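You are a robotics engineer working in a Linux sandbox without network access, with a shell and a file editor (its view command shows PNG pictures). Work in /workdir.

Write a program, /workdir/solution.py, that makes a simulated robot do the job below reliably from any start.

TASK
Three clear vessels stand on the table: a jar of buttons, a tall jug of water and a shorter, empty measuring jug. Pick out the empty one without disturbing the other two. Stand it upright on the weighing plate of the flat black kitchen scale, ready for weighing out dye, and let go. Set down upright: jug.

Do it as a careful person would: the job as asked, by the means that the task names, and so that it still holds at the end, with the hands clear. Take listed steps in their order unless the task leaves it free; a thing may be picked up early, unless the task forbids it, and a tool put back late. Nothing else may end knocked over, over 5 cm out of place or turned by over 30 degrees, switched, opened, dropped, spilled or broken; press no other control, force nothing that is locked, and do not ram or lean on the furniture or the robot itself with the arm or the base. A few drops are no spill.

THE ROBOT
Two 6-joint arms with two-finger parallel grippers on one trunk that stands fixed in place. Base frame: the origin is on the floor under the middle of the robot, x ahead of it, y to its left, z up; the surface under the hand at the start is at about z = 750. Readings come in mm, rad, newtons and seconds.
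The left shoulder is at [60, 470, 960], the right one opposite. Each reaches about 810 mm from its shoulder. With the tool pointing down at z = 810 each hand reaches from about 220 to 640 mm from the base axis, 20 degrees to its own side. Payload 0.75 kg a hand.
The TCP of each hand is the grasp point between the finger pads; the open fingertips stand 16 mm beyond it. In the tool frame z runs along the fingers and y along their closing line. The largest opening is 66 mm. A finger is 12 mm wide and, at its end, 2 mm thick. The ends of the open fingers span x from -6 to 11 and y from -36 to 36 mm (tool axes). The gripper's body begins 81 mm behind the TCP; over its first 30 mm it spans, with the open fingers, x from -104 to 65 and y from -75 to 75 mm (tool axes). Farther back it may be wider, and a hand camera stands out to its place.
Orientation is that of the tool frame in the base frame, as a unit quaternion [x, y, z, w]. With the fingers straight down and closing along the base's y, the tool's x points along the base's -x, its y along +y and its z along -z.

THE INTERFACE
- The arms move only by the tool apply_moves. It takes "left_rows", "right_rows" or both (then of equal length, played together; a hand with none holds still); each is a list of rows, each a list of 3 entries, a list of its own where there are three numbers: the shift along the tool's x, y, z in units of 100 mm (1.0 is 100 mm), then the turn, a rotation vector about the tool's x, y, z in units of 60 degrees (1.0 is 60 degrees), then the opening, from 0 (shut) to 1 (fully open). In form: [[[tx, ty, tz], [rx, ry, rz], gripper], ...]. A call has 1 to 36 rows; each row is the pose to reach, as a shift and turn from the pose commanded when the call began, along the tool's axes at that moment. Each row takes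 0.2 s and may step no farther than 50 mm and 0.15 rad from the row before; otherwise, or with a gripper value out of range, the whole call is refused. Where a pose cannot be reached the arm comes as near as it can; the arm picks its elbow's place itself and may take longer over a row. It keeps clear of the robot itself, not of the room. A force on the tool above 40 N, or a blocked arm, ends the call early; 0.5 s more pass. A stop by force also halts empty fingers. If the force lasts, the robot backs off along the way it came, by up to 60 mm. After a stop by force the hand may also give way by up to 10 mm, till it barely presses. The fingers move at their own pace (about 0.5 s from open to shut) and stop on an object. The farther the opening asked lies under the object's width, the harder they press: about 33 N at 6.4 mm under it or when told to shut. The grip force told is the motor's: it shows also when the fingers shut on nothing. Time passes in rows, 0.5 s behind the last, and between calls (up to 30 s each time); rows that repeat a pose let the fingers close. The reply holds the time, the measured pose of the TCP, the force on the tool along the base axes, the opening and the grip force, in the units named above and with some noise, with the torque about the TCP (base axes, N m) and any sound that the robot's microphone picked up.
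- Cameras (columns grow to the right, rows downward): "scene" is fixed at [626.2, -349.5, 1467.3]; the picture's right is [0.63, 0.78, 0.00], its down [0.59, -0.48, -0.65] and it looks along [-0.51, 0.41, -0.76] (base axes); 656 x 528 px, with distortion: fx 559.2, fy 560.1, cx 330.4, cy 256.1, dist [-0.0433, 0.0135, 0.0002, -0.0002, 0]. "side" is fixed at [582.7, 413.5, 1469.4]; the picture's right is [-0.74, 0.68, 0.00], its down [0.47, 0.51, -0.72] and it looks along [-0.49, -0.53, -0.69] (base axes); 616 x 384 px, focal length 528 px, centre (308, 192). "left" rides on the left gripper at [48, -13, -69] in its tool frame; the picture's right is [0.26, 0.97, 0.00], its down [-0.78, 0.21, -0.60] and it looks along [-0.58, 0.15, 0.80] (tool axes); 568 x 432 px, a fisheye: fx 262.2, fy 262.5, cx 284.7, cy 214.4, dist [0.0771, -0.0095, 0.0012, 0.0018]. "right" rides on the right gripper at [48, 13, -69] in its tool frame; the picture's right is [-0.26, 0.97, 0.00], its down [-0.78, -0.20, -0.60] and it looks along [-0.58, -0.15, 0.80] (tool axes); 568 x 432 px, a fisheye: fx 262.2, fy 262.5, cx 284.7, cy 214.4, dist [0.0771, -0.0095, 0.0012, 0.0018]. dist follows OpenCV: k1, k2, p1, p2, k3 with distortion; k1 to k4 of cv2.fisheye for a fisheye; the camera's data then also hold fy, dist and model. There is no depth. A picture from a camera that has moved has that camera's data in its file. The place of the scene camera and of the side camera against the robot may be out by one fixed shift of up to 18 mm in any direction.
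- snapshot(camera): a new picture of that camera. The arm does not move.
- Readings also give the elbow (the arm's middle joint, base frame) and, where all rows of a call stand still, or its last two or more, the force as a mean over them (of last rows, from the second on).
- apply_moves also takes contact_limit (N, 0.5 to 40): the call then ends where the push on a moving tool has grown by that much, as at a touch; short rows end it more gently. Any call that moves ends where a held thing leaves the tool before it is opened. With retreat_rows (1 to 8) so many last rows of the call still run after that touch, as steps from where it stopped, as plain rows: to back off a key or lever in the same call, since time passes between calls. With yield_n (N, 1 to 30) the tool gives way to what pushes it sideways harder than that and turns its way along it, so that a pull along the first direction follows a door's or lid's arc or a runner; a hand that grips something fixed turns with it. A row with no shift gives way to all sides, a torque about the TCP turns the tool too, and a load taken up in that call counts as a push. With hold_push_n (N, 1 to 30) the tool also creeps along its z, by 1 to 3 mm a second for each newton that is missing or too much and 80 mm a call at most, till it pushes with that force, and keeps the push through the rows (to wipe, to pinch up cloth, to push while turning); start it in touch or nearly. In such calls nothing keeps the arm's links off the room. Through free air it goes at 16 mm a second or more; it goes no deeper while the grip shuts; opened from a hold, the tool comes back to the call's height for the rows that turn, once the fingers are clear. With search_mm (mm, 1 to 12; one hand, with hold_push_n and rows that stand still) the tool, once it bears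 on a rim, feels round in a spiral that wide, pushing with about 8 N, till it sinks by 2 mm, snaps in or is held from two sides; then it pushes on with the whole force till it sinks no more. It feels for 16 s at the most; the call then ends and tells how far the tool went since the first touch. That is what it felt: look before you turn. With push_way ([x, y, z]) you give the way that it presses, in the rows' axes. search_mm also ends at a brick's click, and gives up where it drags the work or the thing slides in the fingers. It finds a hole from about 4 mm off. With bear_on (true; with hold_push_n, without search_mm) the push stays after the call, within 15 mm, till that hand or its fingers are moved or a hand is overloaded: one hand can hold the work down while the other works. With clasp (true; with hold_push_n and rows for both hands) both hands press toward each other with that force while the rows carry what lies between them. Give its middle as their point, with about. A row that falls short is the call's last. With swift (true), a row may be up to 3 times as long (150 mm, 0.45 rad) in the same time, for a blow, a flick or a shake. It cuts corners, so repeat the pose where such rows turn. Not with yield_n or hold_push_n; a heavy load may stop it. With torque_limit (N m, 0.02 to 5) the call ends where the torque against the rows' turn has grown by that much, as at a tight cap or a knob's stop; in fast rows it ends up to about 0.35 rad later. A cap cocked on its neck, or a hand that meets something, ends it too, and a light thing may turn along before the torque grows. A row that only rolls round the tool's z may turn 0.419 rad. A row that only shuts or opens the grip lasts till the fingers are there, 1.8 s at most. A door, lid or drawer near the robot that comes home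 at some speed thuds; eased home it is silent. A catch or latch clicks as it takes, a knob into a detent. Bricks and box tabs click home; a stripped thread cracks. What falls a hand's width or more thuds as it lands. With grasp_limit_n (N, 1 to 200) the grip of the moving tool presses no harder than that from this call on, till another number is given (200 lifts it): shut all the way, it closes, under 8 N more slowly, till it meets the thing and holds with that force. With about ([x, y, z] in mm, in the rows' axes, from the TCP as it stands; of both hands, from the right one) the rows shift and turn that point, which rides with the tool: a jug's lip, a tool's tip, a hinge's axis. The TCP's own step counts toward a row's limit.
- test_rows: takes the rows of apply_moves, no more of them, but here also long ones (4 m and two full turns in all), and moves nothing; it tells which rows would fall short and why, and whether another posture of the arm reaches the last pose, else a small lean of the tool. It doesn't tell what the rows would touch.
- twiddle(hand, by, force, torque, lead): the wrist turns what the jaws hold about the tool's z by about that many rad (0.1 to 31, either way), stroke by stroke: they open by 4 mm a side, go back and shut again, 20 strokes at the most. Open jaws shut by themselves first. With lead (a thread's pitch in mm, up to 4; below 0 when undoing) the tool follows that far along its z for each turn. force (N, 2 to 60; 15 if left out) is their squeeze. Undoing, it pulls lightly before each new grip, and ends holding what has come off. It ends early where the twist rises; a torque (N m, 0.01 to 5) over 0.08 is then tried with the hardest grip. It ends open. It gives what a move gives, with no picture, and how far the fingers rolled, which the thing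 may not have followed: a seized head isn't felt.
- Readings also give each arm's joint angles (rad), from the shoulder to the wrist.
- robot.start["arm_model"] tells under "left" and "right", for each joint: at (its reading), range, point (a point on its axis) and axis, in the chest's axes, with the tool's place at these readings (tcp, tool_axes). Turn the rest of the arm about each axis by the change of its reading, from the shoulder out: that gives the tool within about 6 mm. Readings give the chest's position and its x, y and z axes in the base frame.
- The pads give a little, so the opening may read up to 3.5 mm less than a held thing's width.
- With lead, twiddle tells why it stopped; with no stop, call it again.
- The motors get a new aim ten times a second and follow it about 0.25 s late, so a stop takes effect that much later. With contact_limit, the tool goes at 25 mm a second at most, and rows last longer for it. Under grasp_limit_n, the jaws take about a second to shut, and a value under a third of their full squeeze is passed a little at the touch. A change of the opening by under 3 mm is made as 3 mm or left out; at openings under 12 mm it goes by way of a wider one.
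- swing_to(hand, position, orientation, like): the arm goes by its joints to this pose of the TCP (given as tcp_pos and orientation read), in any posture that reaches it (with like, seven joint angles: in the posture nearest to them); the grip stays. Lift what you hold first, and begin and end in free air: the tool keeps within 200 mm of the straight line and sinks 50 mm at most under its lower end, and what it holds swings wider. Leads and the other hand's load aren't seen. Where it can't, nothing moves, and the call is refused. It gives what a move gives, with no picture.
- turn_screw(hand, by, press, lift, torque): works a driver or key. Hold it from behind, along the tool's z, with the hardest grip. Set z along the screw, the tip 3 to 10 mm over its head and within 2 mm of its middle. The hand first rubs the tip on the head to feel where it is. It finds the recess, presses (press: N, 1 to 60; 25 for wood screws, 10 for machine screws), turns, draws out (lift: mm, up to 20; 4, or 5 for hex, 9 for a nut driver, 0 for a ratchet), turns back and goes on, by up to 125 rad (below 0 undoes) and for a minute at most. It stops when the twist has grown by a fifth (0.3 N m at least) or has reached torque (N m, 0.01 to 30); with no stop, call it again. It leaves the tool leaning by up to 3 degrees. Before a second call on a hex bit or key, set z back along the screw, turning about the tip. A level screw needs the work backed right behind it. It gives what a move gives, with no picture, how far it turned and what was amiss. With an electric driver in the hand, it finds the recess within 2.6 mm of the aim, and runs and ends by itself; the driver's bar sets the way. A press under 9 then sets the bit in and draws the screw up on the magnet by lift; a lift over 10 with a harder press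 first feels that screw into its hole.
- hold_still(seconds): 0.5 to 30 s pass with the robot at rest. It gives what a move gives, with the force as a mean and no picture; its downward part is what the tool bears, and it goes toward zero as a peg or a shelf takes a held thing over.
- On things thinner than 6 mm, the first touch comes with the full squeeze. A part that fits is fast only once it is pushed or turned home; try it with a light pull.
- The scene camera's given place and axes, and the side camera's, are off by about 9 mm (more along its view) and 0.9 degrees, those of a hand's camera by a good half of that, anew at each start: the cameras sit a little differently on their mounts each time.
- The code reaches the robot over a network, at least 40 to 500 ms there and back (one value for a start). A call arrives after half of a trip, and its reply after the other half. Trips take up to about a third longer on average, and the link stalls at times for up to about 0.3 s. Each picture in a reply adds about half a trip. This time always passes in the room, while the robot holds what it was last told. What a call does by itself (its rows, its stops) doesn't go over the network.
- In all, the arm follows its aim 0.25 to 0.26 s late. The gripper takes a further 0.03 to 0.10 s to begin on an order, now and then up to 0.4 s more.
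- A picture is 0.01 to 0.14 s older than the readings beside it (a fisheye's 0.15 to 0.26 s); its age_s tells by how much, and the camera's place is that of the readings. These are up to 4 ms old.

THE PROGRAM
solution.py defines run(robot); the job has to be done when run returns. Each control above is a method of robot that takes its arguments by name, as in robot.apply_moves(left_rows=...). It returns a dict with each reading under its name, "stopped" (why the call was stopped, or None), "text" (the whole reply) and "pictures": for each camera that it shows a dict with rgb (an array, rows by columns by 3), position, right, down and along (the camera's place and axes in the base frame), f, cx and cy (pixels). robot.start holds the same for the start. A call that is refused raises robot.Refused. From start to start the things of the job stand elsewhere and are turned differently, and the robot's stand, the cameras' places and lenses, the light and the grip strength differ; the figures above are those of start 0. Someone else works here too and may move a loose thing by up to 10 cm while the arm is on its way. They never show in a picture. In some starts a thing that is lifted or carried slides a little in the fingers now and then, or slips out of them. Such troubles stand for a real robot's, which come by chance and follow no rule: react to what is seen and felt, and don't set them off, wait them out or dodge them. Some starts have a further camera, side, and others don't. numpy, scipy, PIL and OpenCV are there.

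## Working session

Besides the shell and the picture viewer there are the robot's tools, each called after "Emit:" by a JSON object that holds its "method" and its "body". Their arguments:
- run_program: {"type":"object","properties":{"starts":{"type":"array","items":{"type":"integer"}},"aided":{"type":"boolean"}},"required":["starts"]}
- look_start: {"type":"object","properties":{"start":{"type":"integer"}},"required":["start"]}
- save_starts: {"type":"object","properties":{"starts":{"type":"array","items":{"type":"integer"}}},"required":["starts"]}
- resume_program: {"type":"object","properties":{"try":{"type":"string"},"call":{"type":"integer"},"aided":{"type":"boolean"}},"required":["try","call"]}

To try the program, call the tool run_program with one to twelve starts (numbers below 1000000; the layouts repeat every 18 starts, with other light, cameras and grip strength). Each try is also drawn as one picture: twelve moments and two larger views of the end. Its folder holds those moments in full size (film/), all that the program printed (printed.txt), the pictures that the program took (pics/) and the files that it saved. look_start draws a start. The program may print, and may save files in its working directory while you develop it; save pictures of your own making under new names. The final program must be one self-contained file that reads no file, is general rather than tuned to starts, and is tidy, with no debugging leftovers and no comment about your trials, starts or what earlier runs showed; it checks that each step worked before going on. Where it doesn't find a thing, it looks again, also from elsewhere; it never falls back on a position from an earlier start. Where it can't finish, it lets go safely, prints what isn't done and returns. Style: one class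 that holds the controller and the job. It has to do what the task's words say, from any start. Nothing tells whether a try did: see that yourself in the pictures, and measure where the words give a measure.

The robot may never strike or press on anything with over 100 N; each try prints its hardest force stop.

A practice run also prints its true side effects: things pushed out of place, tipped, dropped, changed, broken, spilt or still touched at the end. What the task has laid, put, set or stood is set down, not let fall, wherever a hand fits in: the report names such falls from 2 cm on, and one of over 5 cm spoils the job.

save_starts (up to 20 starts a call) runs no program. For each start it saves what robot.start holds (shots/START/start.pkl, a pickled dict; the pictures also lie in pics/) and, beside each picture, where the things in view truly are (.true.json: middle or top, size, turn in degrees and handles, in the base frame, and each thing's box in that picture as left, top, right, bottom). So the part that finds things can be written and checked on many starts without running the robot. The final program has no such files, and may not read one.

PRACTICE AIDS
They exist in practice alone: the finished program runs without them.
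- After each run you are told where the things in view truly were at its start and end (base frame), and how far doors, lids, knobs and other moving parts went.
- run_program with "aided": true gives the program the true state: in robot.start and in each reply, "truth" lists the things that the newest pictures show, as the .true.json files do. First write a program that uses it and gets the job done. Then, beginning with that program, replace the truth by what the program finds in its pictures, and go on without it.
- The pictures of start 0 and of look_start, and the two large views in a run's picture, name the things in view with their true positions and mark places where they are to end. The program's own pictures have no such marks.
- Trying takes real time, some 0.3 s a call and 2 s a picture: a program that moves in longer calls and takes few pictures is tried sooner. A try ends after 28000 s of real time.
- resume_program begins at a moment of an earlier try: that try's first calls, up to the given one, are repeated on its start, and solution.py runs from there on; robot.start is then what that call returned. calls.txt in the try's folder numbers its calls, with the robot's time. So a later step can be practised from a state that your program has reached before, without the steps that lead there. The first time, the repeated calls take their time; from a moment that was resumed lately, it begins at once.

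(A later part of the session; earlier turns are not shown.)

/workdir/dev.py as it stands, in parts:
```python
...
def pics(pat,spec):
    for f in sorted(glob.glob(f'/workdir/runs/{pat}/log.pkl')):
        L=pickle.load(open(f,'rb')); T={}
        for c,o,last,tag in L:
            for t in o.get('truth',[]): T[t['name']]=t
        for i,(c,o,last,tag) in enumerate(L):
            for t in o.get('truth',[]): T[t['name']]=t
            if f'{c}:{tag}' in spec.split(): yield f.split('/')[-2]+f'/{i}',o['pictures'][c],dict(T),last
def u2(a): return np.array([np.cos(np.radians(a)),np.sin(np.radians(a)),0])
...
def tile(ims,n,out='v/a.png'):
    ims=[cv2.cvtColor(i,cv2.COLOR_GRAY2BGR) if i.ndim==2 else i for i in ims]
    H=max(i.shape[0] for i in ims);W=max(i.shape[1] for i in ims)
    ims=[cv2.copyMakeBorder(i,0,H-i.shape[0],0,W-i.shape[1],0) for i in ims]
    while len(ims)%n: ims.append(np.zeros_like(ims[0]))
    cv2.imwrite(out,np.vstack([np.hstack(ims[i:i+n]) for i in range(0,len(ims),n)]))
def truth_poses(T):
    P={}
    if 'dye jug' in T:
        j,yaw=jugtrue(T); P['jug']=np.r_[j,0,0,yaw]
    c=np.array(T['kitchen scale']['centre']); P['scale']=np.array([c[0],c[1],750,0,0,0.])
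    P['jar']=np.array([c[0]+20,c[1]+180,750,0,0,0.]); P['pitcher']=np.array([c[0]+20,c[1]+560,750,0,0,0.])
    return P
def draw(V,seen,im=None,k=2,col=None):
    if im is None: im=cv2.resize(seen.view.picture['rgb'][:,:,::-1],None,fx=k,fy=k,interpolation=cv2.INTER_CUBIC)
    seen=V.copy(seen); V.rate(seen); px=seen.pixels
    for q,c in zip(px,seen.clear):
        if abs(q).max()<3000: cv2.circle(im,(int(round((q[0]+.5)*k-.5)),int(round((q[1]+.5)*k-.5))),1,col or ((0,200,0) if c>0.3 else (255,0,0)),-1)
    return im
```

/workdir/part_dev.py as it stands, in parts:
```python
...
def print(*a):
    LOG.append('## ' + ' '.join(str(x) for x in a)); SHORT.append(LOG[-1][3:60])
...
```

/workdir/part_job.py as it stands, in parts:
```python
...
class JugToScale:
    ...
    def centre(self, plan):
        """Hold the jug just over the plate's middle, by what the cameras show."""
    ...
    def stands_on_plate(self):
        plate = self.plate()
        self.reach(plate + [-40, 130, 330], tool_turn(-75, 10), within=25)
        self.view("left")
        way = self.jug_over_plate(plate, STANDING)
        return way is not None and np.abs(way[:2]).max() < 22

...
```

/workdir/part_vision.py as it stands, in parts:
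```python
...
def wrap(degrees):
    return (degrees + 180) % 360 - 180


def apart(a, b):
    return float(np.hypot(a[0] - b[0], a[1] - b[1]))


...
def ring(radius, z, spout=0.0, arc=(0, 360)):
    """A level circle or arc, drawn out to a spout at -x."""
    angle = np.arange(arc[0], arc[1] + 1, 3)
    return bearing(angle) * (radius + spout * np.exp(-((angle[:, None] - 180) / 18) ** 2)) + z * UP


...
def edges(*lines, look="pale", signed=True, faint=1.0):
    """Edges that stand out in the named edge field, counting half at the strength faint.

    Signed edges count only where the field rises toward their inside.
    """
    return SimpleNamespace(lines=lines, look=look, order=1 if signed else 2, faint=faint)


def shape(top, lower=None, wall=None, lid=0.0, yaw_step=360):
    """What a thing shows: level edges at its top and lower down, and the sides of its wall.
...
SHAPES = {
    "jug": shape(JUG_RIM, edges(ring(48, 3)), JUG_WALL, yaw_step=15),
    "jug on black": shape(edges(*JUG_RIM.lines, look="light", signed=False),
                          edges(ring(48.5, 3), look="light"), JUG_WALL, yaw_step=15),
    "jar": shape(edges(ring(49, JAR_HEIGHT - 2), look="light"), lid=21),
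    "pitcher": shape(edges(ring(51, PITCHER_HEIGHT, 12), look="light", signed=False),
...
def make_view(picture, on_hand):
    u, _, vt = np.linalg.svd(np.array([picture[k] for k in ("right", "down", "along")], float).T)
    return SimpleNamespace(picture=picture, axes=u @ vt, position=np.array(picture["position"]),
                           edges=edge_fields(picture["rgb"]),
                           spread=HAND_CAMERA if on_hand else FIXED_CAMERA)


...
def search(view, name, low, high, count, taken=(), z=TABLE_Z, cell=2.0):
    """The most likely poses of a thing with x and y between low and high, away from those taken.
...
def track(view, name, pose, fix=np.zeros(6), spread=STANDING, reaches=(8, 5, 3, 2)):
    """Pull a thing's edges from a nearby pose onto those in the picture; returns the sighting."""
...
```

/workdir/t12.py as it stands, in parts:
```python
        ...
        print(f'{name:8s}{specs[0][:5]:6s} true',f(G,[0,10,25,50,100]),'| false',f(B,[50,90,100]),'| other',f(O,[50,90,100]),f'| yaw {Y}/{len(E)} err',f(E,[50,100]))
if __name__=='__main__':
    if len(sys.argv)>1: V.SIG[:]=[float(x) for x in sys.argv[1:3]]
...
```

View /workdir/v/a.png

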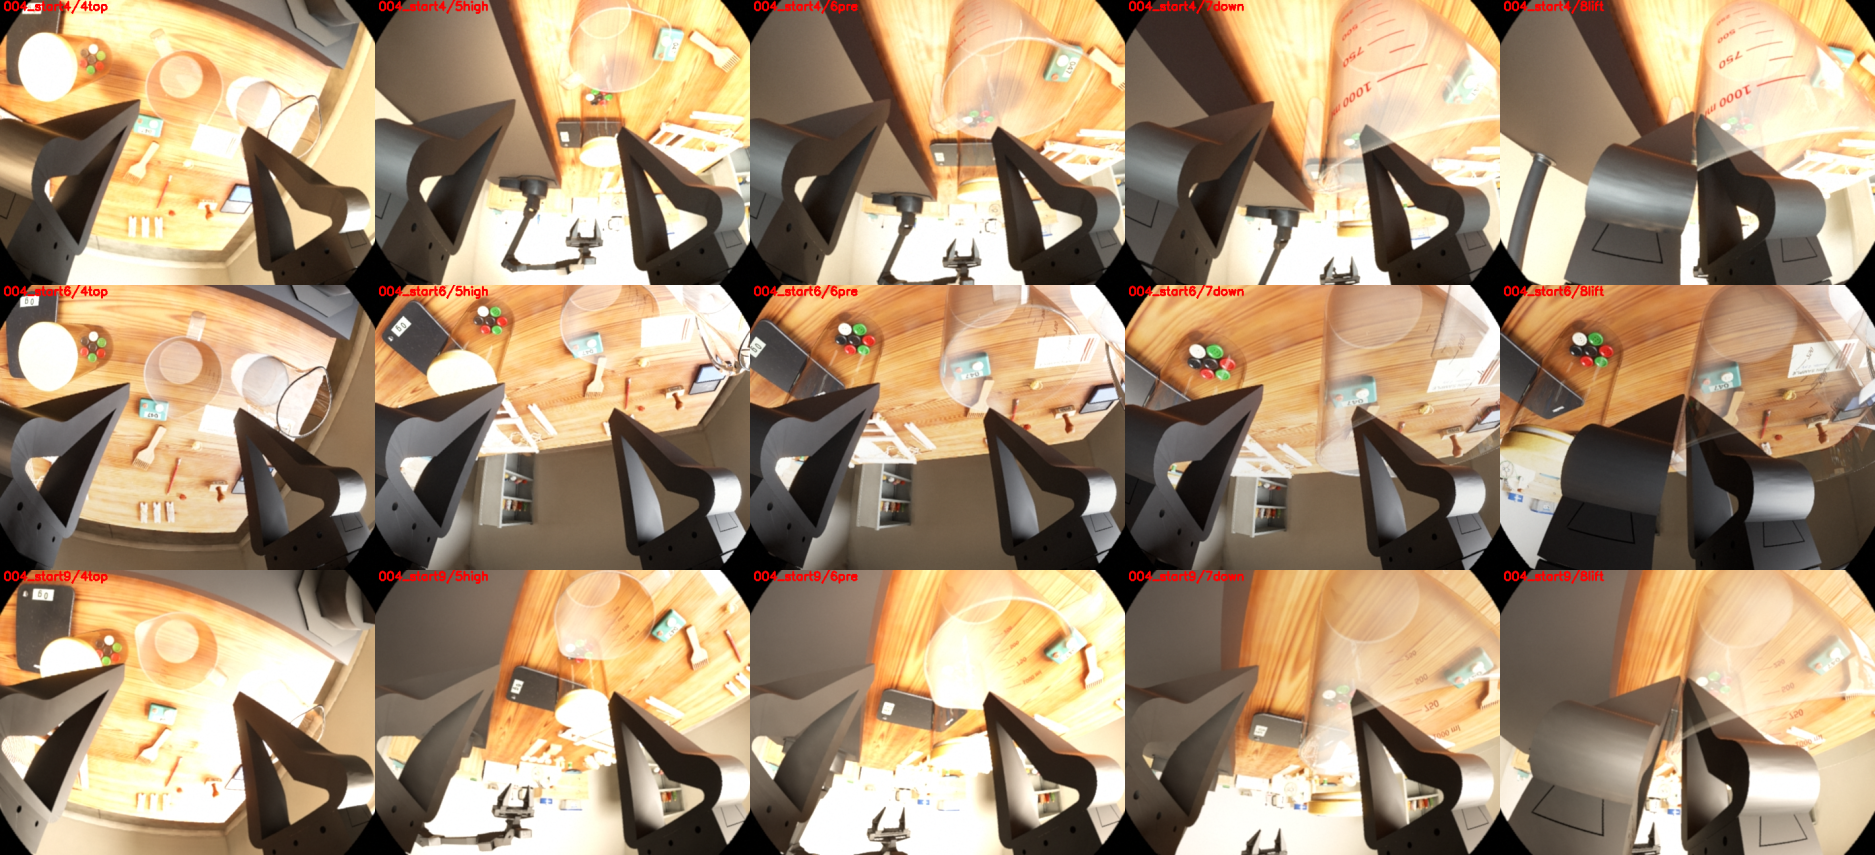

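```bash
cd /workdir && cat > t17.py <<'E'
from dev import *
import part_vision as V,time,sys
from multiprocessing import Pool
cv2.setNumThreads(1)
rim=V.ring(V.JUG_RADIUS,V.JUG_HEIGHT,11.5)
V.SHAPES['rp']=V.shape(V.edges(rim,signed=False),yaw_step=30)
V.SHAPES['rl']=V.shape(V.edges(rim,look='light',signed=False),yaw_step=30)
V.SHAPES['rs']=V.shape(V.edges(rim,signed=True),yaw_step=30)
def cands(v,name,c,half):
    out=[]
    for dz in np.arange(-15,16,5.):
        for p in V.search(v,name,c[:2]-half,c[:2]+half,2,(),750+dz,1.5):
            p[2]=750
            out.append(V.track(v,name,p,np.array([0,0,-dz,0,0,0.])))
    return sorted(out,key=V.score_of,reverse=True)
def job(a):
    name,(n,p,T,last)=a
    v=V.make_view(p,True); j=truth_poses(T)['jug']
    s=cands(v,name,j,25)[0]
    f=[]
    for a in (0,90,180,270):
        c=j[:3]+70*u2(a); f+= [x for x in cands(v,name,c,25) if V.apart(x.pose,c)<30][:1]
    return n,s.score,s.pose-j,s.fix,max([x.score for x in f],default=0),draw(V,s,k=1)
if __name__=='__main__':
    np.set_printoptions(suppress=True,precision=1,linewidth=200)
    J=list(pics('00[34]_start*','left:pre'))
    for name in sys.argv[1:]:
        t0=time.time();R=Pool(2).map(job,[(name,j) for j in J]); print(name,time.time()-t0)
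        for r in R: print(r[0],f'{r[1]:.2f} false {r[4]:.2f}',r[2][:2],V.wrap(r[2][5]).round(),r[3])
    tile([r[5][:300,150:] for r in R],4)
E
python t17.py rp rl rs
```

```text
rp 15.98302173614502
003_start1/5 0.57 false 0.39 [ -7.4 -21.9] -54.0 [-0.   0.  -9.9 -1.9  2.7 -1.1]
003_start7/5 0.67 false 0.32 [ 13.  -13.6] -4.0 [ 0.   0.   6.9 -3.4  2.5  0.6]
004_start10/6 0.72 false 0.38 [-4.7  7.7] 1.0 [ 0.  -0.   8.   1.1  0.5  1. ]
004_start11/6 0.62 false 0.34 [-3.9 -1. ] -0.0 [-0.   0.   6.1  1.5 -1.8 -1.1]
004_start12/6 0.65 false 0.41 [-7.3 -6.9] -2.0 [ 0.   0.   1.8 -1.   1.6  0.6]
004_start2/6 0.69 false 0.45 [-3.8  5.6] 8.0 [-0.  -0.   2.2  0.9 -3.1  0.6]
004_start2/8 0.74 false 0.35 [ 4.5 -0.7] 8.0 [-0.  -0.   4.6  1.8 -2.6  0.6]
004_start2/16 0.50 false 0.37 [ 26.6 -45.2] 94.0 [ -0.    0.  -17.1   0.8  -5.3   0.2]
004_start3/6 0.44 false 0.45 [-1.3 -1.6] 1.0 [-0.   0.  11.8 -2.6  3.7  0.7]
004_start4/6 0.69 false 0.38 [-0.2 -7. ] -1.0 [ 0.   0.   2.1  1.6  0.9 -0.9]
004_start5/6 0.53 false 0.38 [-1.3 -5. ] -2.0 [ 0.   0.  -6.6 -3.6 -0.3 -0.7]
004_start6/6 0.61 false 0.37 [ 1.5 -0.5] 30.0 [ 0.  -0.   4.9  1.2 -0.9  0.3]
004_start8/6 0.79 false 0.45 [ 0.1 -7.7] 1.0 [ 0.  -0.  -3.5 -1.4  1.4  0. ]
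004_start8/14 0.59 false 0.37 [-1.7 -6. ] 1.0 [ -0.   -0.  -19.2  -1.2   1.5   0.6]
004_start9/6 0.66 false 0.39 [-6.1 -1.8] 4.0 [-0.  -0.  -1.   1.5  0.9  1.3]
rl 15.466658592224121
003_start1/5 0.50 false 0.39 [ -6.2 -22.5] 153.0 [-0.   0.  -4.2 -0.6  3.7 -0.9]
003_start7/5 0.60 false 0.32 [ 13.2 -12.8] -4.0 [ 0.   0.   7.  -3.2  2.5  0.6]
004_start10/6 0.67 false 0.41 [-4.9  4.4] -3.0 [-0.   0.   7.3  1.1  0.  -1.4]
004_start11/6 0.60 false 0.33 [-2.5  0.6] -0.0 [-0.   0.   5.   2.1 -2.4 -1.1]
004_start12/6 0.60 false 0.39 [-5.1 -6.7] -2.0 [ 0.   0.   0.2 -1.1  0.6  0.6]
004_start2/6 0.64 false 0.38 [-3.5  6.3] 8.0 [-0.  -0.   2.   1.  -3.2  0.6]
004_start2/8 0.66 false 0.30 [ 5.1 -0.4] 8.0 [-0.  -0.   5.   1.9 -2.7  0.6]
004_start2/16 0.33 false 0.43 [-10.  -47.4] 125.0 [ -0.    0.  -15.8  -0.3  -2.9   0.1]
004_start3/6 0.43 false 0.47 [34.6 -4.6] 117.0 [-0.  -0.   1.4 -1.4  3.9  1.1]
004_start4/6 0.57 false 0.37 [ 2.3 -7.4] 12.0 [ 0.  -0.   2.9  1.5  1.1  0.6]
004_start5/6 0.52 false 0.34 [-2.4 -2.8] -2.0 [ 0.   0.  -6.3 -2.7  0.4 -0.7]
004_start6/6 0.54 false 0.36 [1.4 2.5] 4.0 [-0.  -0.   0.8  2.8 -2.1 -0.1]
004_start8/6 0.71 false 0.43 [-0.  -7.1] 0.0 [-0.  -0.  -3.7 -1.4  1.4  0.1]
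004_start8/14 0.54 false 0.37 [-1.4 -7.1] 1.0 [ -0.   -0.  -16.6  -0.6   1.7   0.7]
004_start9/6 0.57 false 0.33 [-5.  -2.1] 5.0 [-0.  -0.  -3.   1.1  0.2  1.2]
rs 14.800801277160645
003_start1/5 0.47 false 0.30 [ -3.9 -19. ] -151.0 [-0.   0.  -6.1  0.8  1.2 -0.5]
003_start7/5 0.47 false 0.25 [ 16.8 -22. ] -2.0 [ 0.   0.   7.6 -6.6  2.2  0.4]
004_start10/6 0.61 false 0.32 [-5.4  1.9] -2.0 [ 0.   0.   3.  -0.6 -0.3 -1.5]
004_start11/6 0.47 false 0.29 [-6.9  0.7] 5.0 [-0.  -0.   2.4 -0.2 -1.   1.1]
004_start12/6 0.43 false 0.29 [ -1.9 -17.7] 2.0 [ 0.   0.   4.9 -4.9  1.4  0.3]
004_start2/6 0.50 false 0.29 [-4.2 10.3] 8.0 [-0.  -0.   2.8  1.9 -3.3  0.7]
004_start2/8 0.54 false 0.29 [5.4 2.9] 8.0 [-0.  -0.   2.6  1.9 -3.   0.7]
004_start2/16 0.33 false 0.31 [-6.9 -8.3] 4.0 [ 0.  -0.  -9.9  1.3 -1.9  0.2]
004_start3/6 0.42 false 0.40 [0.9 2. ] -1.0 [ 0.   0.  10.2  0.3  2.9  0.9]
004_start4/6 0.57 false 0.36 [-1.2 -3.7] -1.0 [ 0.   0.   0.9  1.8  0.7 -0.9]
004_start5/6 0.37 false 0.26 [ 3.  10.8] 122.0 [ 0.  -0.   5.   5.   0.3 -1.1]
004_start6/6 0.57 false 0.24 [-0.3 -1. ] 15.0 [-0.  -0.   0.1  1.6 -1.5 -1. ]
004_start8/6 0.69 false 0.33 [-1.1 -4.5] 0.0 [ 0.  -0.  -4.1 -0.9  1.3  0.1]
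004_start8/14 0.43 false 0.36 [-1.9 -3. ] 1.0 [ -0.   -0.  -18.   -0.6   1.7   0.6]
004_start9/6 0.61 false 0.37 [-5.9  1.4] 2.0 [-0.  -0.  -2.8  1.8  0.5  1.4]
```

View /workdir/v/a.png

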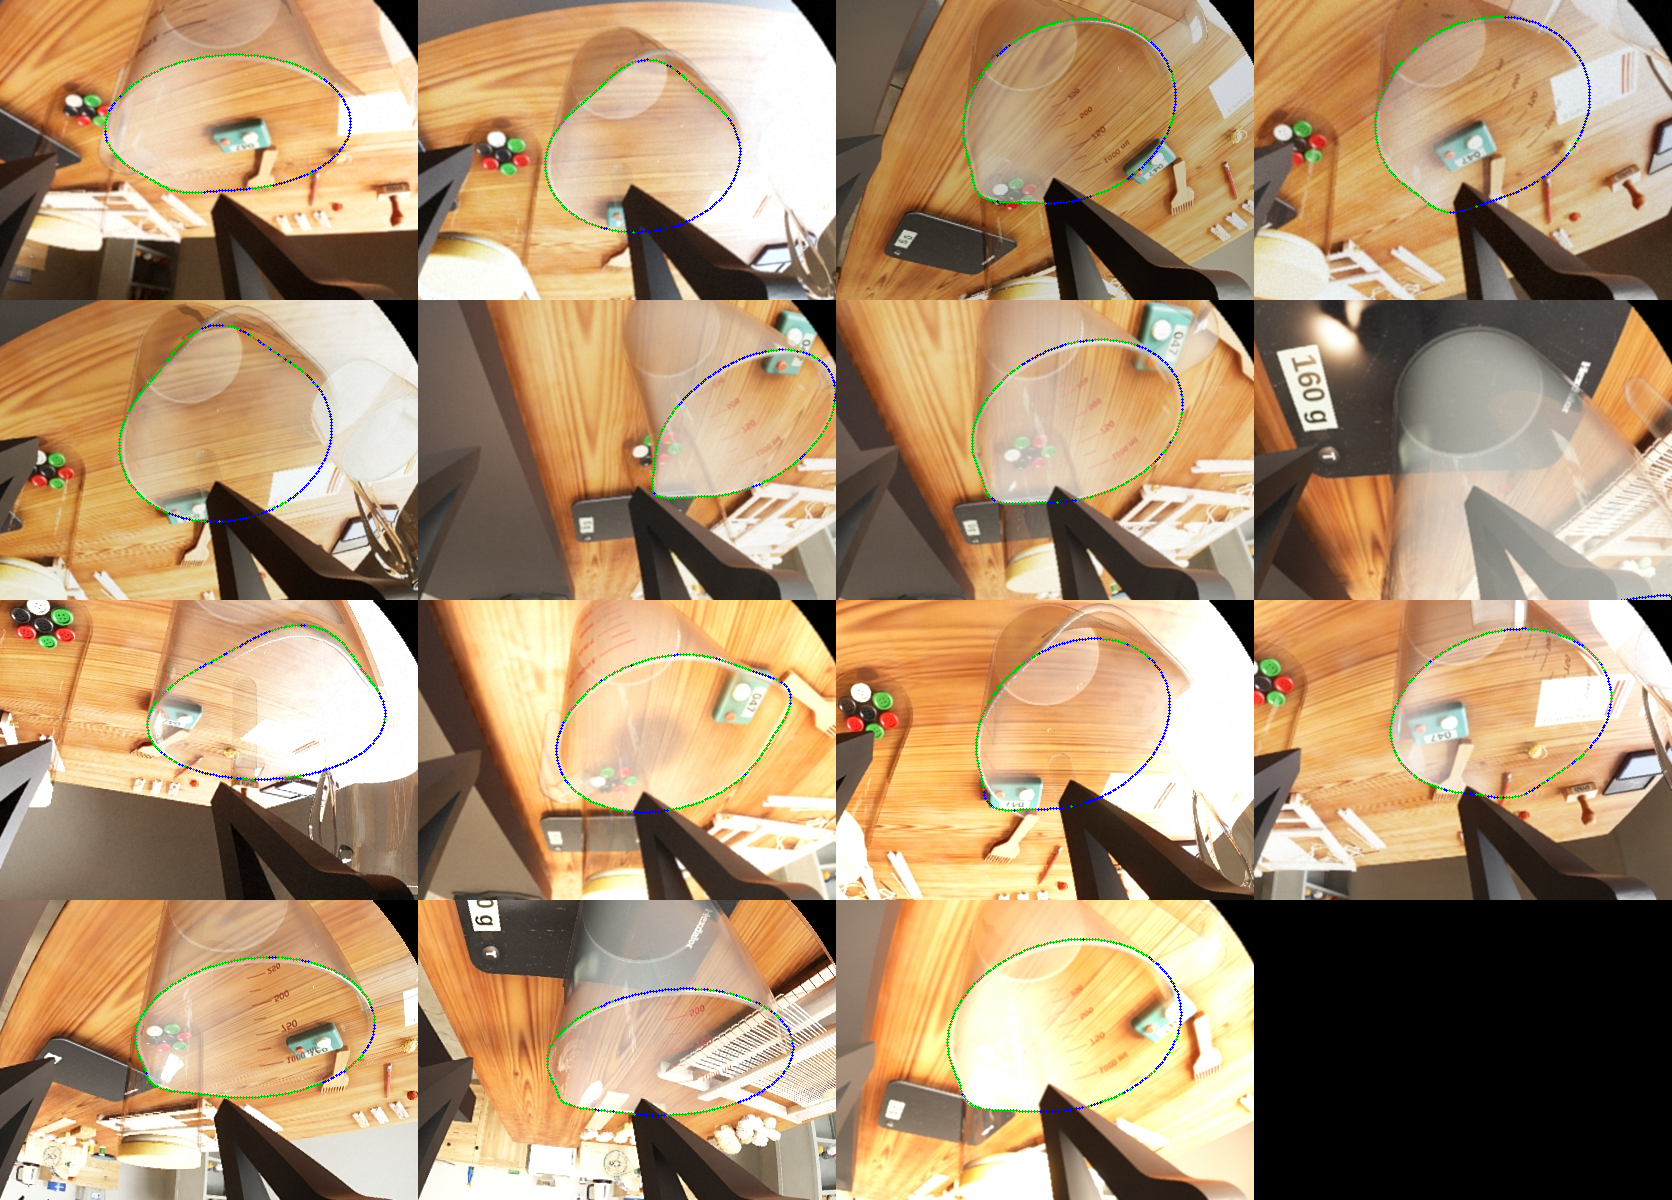

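```bash
cd /workdir && cat > t16.py <<'E'
from dev import *
ims=[]
for s in (0,3):
  for tag in ('right:centre.jug_over_plate','right:stands_on_plate.jug_over_plate','scene:centre.jug_over_plate'):
    for n,p,T,last in pics(f'005_start{s}',tag):
        im=p['rgb'][:,:,::-1].copy(); cv2.putText(im,n+tag,(5,15),0,.6,(0,0,255),2)
        ims.append(im); break
tile(ims,3)
E
python t16.py; grep -v "^   pic" runs/005_start3/log.txt | cut -c1-220 | tail -52
```

```text
93.6 r watch_scale.reach n2 [ 387. -352. 1057.] e[ 4.2  2.2 -1.7] r[ 0.1  0.2 -0.3] F[10.  2.  4.] w65.9 g0.1 q[ 0.   1.6  0.4  1.6 -1.9] JUG [253.5 157.8 750. ] y21 t0 
   plan_carry [0.4s] tilt 50.0 h [ 10. -12. -34. -56. -66. -69. -73. -78. -83. -89.] gap 20 reach 580 lift 85.0 rad 150 cost 545
96.0 l approach n7 [ 280.  135. 1055.] e[ 0.6 -1.2  5.4] r[-0.5 -0.2 -0.1] F[ 0. -0.  7.] w65.7 g0.1 q[ 0.1  1.4 -0.1  1.6  1.2] JUG [253.5 157.8 750. ] y21 t0 
98.0 l approach.reach n7 [280. 135. 935.] e[0.1 0.8 0. ] r[0.2 0.2 0.3] F[ 1. -2.  7.] w65.7 g0.2 q[ 0.2  1.8 -0.1  1.2  1.2] JUG [253.5 157.8 750. ] y21 t0 
   find [1.1s] jug v0 0.51 [256. 156. 269.]
   jug_under_hand [1.1s] [254.6 156.9 750.2   0.    0.  269.3]
   find [1.1s] jug v0 0.51 [256. 155. 269.]
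   jug_under_hand [1.2s] [255.  156.5 750.2   0.    0.  269. ]
102.8 l pinch.reach n9 [246.  95. 929.] e[ 0.4  2.2 -5.3] r[ 0.4  0.2 -0.2] F[ 1. 14.  1.] w65.7 g0.2 q[ 0.4  1.8 -0.9  1.3  2. ] JUG [253.5 157.8 750. ] y21 t0 
106.0 l pinch n9 [280. 102. 875.] e[-1.  -4.1  3.5] r[-0.5 -0.3  0.2] F[-0. -3.  6.] w65.7 g0.0 q[ 0.5  1.8 -1.   1.2  2.1] JUG [253.5 157.8 750. ] y21 t0 
106.9 l pinch.reach n2 [280. 102. 875.] e[-0.2  0.1 -1.4] r[ 0.1 -0.1 -0.1] F[-1. -4.  4.] w65.7 g0.0 q[ 0.5  1.8 -1.   1.2  2.1] JUG [253.5 157.8 750. ] y21 t0 
108.5 l pinch.set_grip n3 [280. 103. 874.] e[ 0.2  0.4 -0.4] r[-0.3  0.1  0.3] F[-0. -4.  4.] w9.0 g33.5 q[ 0.5  1.8 -1.   1.2  2.1] JUG [252.8 152.1 753. ] y24 t3 
110.5 l carry.reach n7 [276.  96. 960.] e[  1.6   2.8 -17.7] r[ 2.5  0.7 -0.2] F[  2.   0. -11.] w9.0 g32.9 q[ 0.3  1.8 -0.9  1.3  1.9] JUG [251.7 150.3 825. ] y23 t6 
111.7 l carry.reach n3 [276.  96. 960.] e[-0.6  1.4 -0.3] r[0.1 0.  0. ] F[  2.  -3. -10.] w9.0 g32.7 q[ 0.3  1.7 -0.9  1.3  1.9] JUG [249.8 147.1 840. ] y24 t3 
113.4 l carry.reach n6 [330.  72. 960.] e[-0.9 -3.5  2.8] r[-0.8  0.4  0.3] F[  4. -17.  -5.] w9.0 g32.9 q[ 0.3  1.8 -1.   0.9  1.6] JUG [323.5 123.5 842. ] y2 t2 
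115.0 l carry.reach n5 [368.  68. 960.] e[-0.2 -0.5  0.9] r[0.1 0.3 0. ] F[  6. -17.  -6.] w9.0 g33.2 q[ 0.2  1.9 -1.1  0.5  1.3] JUG [382.5 120.2 841. ] y-21 t3 
116.7 l carry.reach n5 [400.  48. 960.] e[-3.1  3.1 13.2] r[-1.  -0.5 -0.6] F[-11.  10.  -1.] w9.0 g33.0 q[ 0.2  1.9  0.2  0.2 -0.3] JUG [433.4  93.9 855. ] y-43 t4 
118.2 l carry.reach n5 [428.   7. 960.] e[-0.4 -1.   0.4] r[-0.5  0.1  0.1] F[-13.  10.  -1.] w9.0 g32.9 q[ 0.4  1.6  0.7  0.3 -0.9] JUG [471.1  42.4 842. ] y-52 t4 
119.8 l carry.reach n5 [440. -49. 960.] e[ 2.4 -1.2 -1. ] r[0.5 0.1 0.2] F[-14.  16.  -3.] w9.0 g33.2 q[ 0.6  1.3  0.5  0.5 -0.7] JUG [486.7 -16.1 841. ] y-55 t4 
121.5 l carry.reach n5 [ 426. -105.  960.] e[-0.1  2.2 -0.3] r[ 0.3 -0.3  0. ] F[-16.  21.  -3.] w9.0 g33.4 q[ 0.7  1.1  0.4  0.5 -0.6] JUG [473.5 -72.6 843. ] y-59 t4 
123.3 l carry.reach n6 [ 390. -151.  960.] e[ 1.5 -1.3 -1.2] r[-0.   0.2  0.1] F[-16.  25.  -4.] w9.0 g32.6 q[ 0.8  0.9  0.4  0.6 -0.6] JUG [ 441.6 -126.   842. ] y-64 t3 
125.0 l carry.reach n6 [ 338. -180.  960.] e[-1.   0.2 -3.3] r[ 0.1 -0.  -0.3] F[-13.  23.  -4.] w9.0 g32.9 q[ 0.8  0.9  0.4  0.6 -0.6] JUG [ 388.8 -157.5  840. ] y-69 t4 
127.0 l carry.reach n7 [ 275. -218.  927.] e[2.3 0.9 1.9] r[ 0.2 -0.5  0.1] F[-11.  30.  -2.] w9.0 g33.0 q[ 0.9  0.8  0.4  0.6 -0.6] JUG [ 331.2 -201.   814. ] y-75 t4 
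128.0 l centre.reach n2 [ 275. -218.  927.] e[0.8 0.2 1.2] r[ 0.  -0.3  0.1] F[-6. 16.  2.] w9.0 g32.9 q[ 0.9  0.8  0.4  0.6 -0.6] JUG [ 329.2 -202.   813. ] y-75 t4 
   find [3.9s] scale v0 0.53 [ 303. -213.    1.] | v1 0.44 [ 306. -197.   -1.]
   find [2.3s] jug on black v0 0.54 [ 327. -205.  275.]
   fit_together [0.0s] scale [ 306.  -208.1  749.8    0.    -0.    -0.7] jug on black [ 323.2 -218.5  816.8   -4.1   -2.7  275.2]
   jug_over_plate [6.3s] [  0.8  10.2 -49. ]
135.8 l centre.reach n3 [ 277. -208.  927.] e[ -3.8  -0.5 -34.1] r[ 2.2  1.3 -0.2] F[ 13. -34.  -6.] w9.0 g32.8 q[ 0.9  0.9  0.4  0.6 -0.6] JUG [ 325.2 -190.   776. ] y-75 t2 
137.3 l centre.reach n5 [ 277. -208.  927.] e[0.7 0.7 1.5] r[-0.  -0.1  0.2] F[  9. -20.  -7.] w9.0 g33.4 q[ 0.9  0.9  0.4  0.6 -0.6] JUG [ 331.  -190.1  813. ] y-74 t4 
   find [3.5s] scale v0 0.56 [ 309. -209.  356.] | v1 0.42 [ 314. -206.    0.]
   find [2.2s] jug on black v0 0.54 [ 327. -193.  287.] | v2 0.49 [ 345. -190.  284.]
   fit_together [0.0s] scale [ 302.8 -209.7  749.9    0.1    0.   358.9] jug on black [ 321.3 -208.   813.2   -3.1   -1.2  288. ]
   jug_over_plate [5.8s] [ -0.5  -2.  -45.4]
144.7 l set_down n15 [ 277. -207.  875.] e[-0.9  0.3 56.4] r[-0.1  0.2 -0.1] F[-5. 12. -4.] w9.0 g33.3 q[ 0.9  0.9  0.4  0.6 -0.6] JUG [ 330.  -190.1  815. ] y-74 t4 stopped in row 3 (left hand): the force on the tool ch
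145.9 l set_down n16 [ 276. -207.  875.] e[ 0.5  0.5 54.3] r[ 0.1 -0.1  0.1] F[-5. 11. -4.] w9.0 g33.2 q[ 0.9  0.9  0.4  0.6 -0.6] JUG [ 330.  -190.1  813. ] y-74 t4 stopped in row 3 (left hand): the force on the tool ch
147.2 l set_down n15 [ 277. -206.  875.] e[-0.2  0.5 52.3] r[0.1 0.1 0. ] F[-9. 20. -4.] w9.0 g32.7 q[ 0.9  0.9  0.4  0.6 -0.6] JUG [ 330.  -189.1  811. ] y-74 t4 stopped in row 4 (left hand): the force on the tool chang
148.4 l set_down n15 [ 277. -206.  875.] e[ 0.  -0.7 53.3] r[-0.3 -0.1 -0.1] F[-2.  5. -1.] w9.0 g33.5 q[ 0.9  0.9  0.4  0.6 -0.6] JUG [ 330.  -190.1  812. ] y-74 t4 stopped in row 3 (left hand): the force on the tool ch
150.4 l withdraw.set_grip n3 [ 277. -206.  928.] e[-0.4 -0.2  0.2] r[-0.2  0.3  0.2] F[-4.  6. -2.] w65.9 g0.1 q[ 0.9  0.9  0.4  0.6 -0.6] JUG [ 344.7 -193.5  768. ] y-89 t0 
151.6 l withdraw.rise_to.reach n3 [ 276. -207.  950.] e[  0.4   0.9 -16. ] r[ 1.2 -0.  -0.3] F[-3.  6. -6.] w65.9 g0.1 q[ 0.9  0.9  0.4  0.6 -0.6] JUG [ 344.7 -193.5  768. ] y-89 t0 
152.8 l withdraw.rise_to.reach n3 [ 276. -207.  950.] e[  1.1   0.2 -10.7] r[1.1 0.3 0.4] F[ -1.   1. -10.] w65.9 g0.1 q[ 0.9  0.8  0.4  0.6 -0.6] JUG [ 344.7 -193.5  768. ] y-89 t0 
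154.4 l withdraw.reach n5 [ 274. -172.  968.] e[-1.3 -2.   8.3] r[-0.6  0.1 -0.6] F[ 11. -25.  -0.] w65.9 g0.1 q[ 0.7  1.1  0.5  0.6 -0.7] JUG [ 344.7 -193.5  768. ] y-89 t0 
155.8 l withdraw.rise_to.reach n4 [ 273. -174. 1010.] e[-0.6  2.6 -5.7] r[0.3 0.1 0.1] F[ 1. -1. -8.] w65.9 g0.0 q[ 0.6  1.   0.4  0.6 -0.6] JUG [ 344.7 -193.5  768. ] y-89 t0 
157.5 l stands_on_plate.reach n9 [ 281.  -80. 1098.] e[ -5.3 -32.4  -8.1] r[-19.   -5.   -5.6] F[-5. 13. -4.] w65.9 g0.0 q[ 0.8  0.3  0.1  1.6 -0.2] JUG [ 344.7 -193.5  768. ] y-89 t0 left hand out of reach, approached a
158.3 l stands_on_plate.reach n5 [ 281.  -80. 1098.] e[ -5.4 -32.5 -13.5] r[-18.2  -4.7  -5.4] F[ 2. -4.  5.] w65.9 g0.0 q[ 0.8  0.3  0.1  1.6 -0.2] JUG [ 344.7 -193.5  768. ] y-89 t0 left hand out of reach, approached a
159.1 l stands_on_plate.reach n5 [ 281.  -80. 1098.] e[ -5.2 -29.2  -9.5] r[-18.   -5.   -5.5] F[-4. 10. -2.] w65.9 g0.1 q[ 0.8  0.3  0.1  1.6 -0.2] JUG [ 344.7 -193.5  768. ] y-89 t0 left hand out of reach, approached a
   find [3.8s] scale v0 0.57 [ 309. -208.  357.] | v2 0.56 [ 311. -191.   -2.] | v1 0.51 [ 309. -208.  359.]
   find [2.7s] jug on black v2 0.65 [ 318. -203.  269.] | v1 0.61 [ 339. -196.  272.] | v0 0.55 [ 339. -195.  274.]
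   fit_together [0.1s] scale [ 313.6 -197.1  749.8    0.1   -0.   358.5] jug on black [ 337.9 -196.7  768.1   -0.1    0.   273. ]
   jug_over_plate [6.6s] [-6.4 -0.9 -0.4]
## Done: the empty jug stands on the weighing plate.
TRUE JUG [ 344.7 -193.5  768. ] y-89 t0 pan [338.0, -190.0, 768.0]
```

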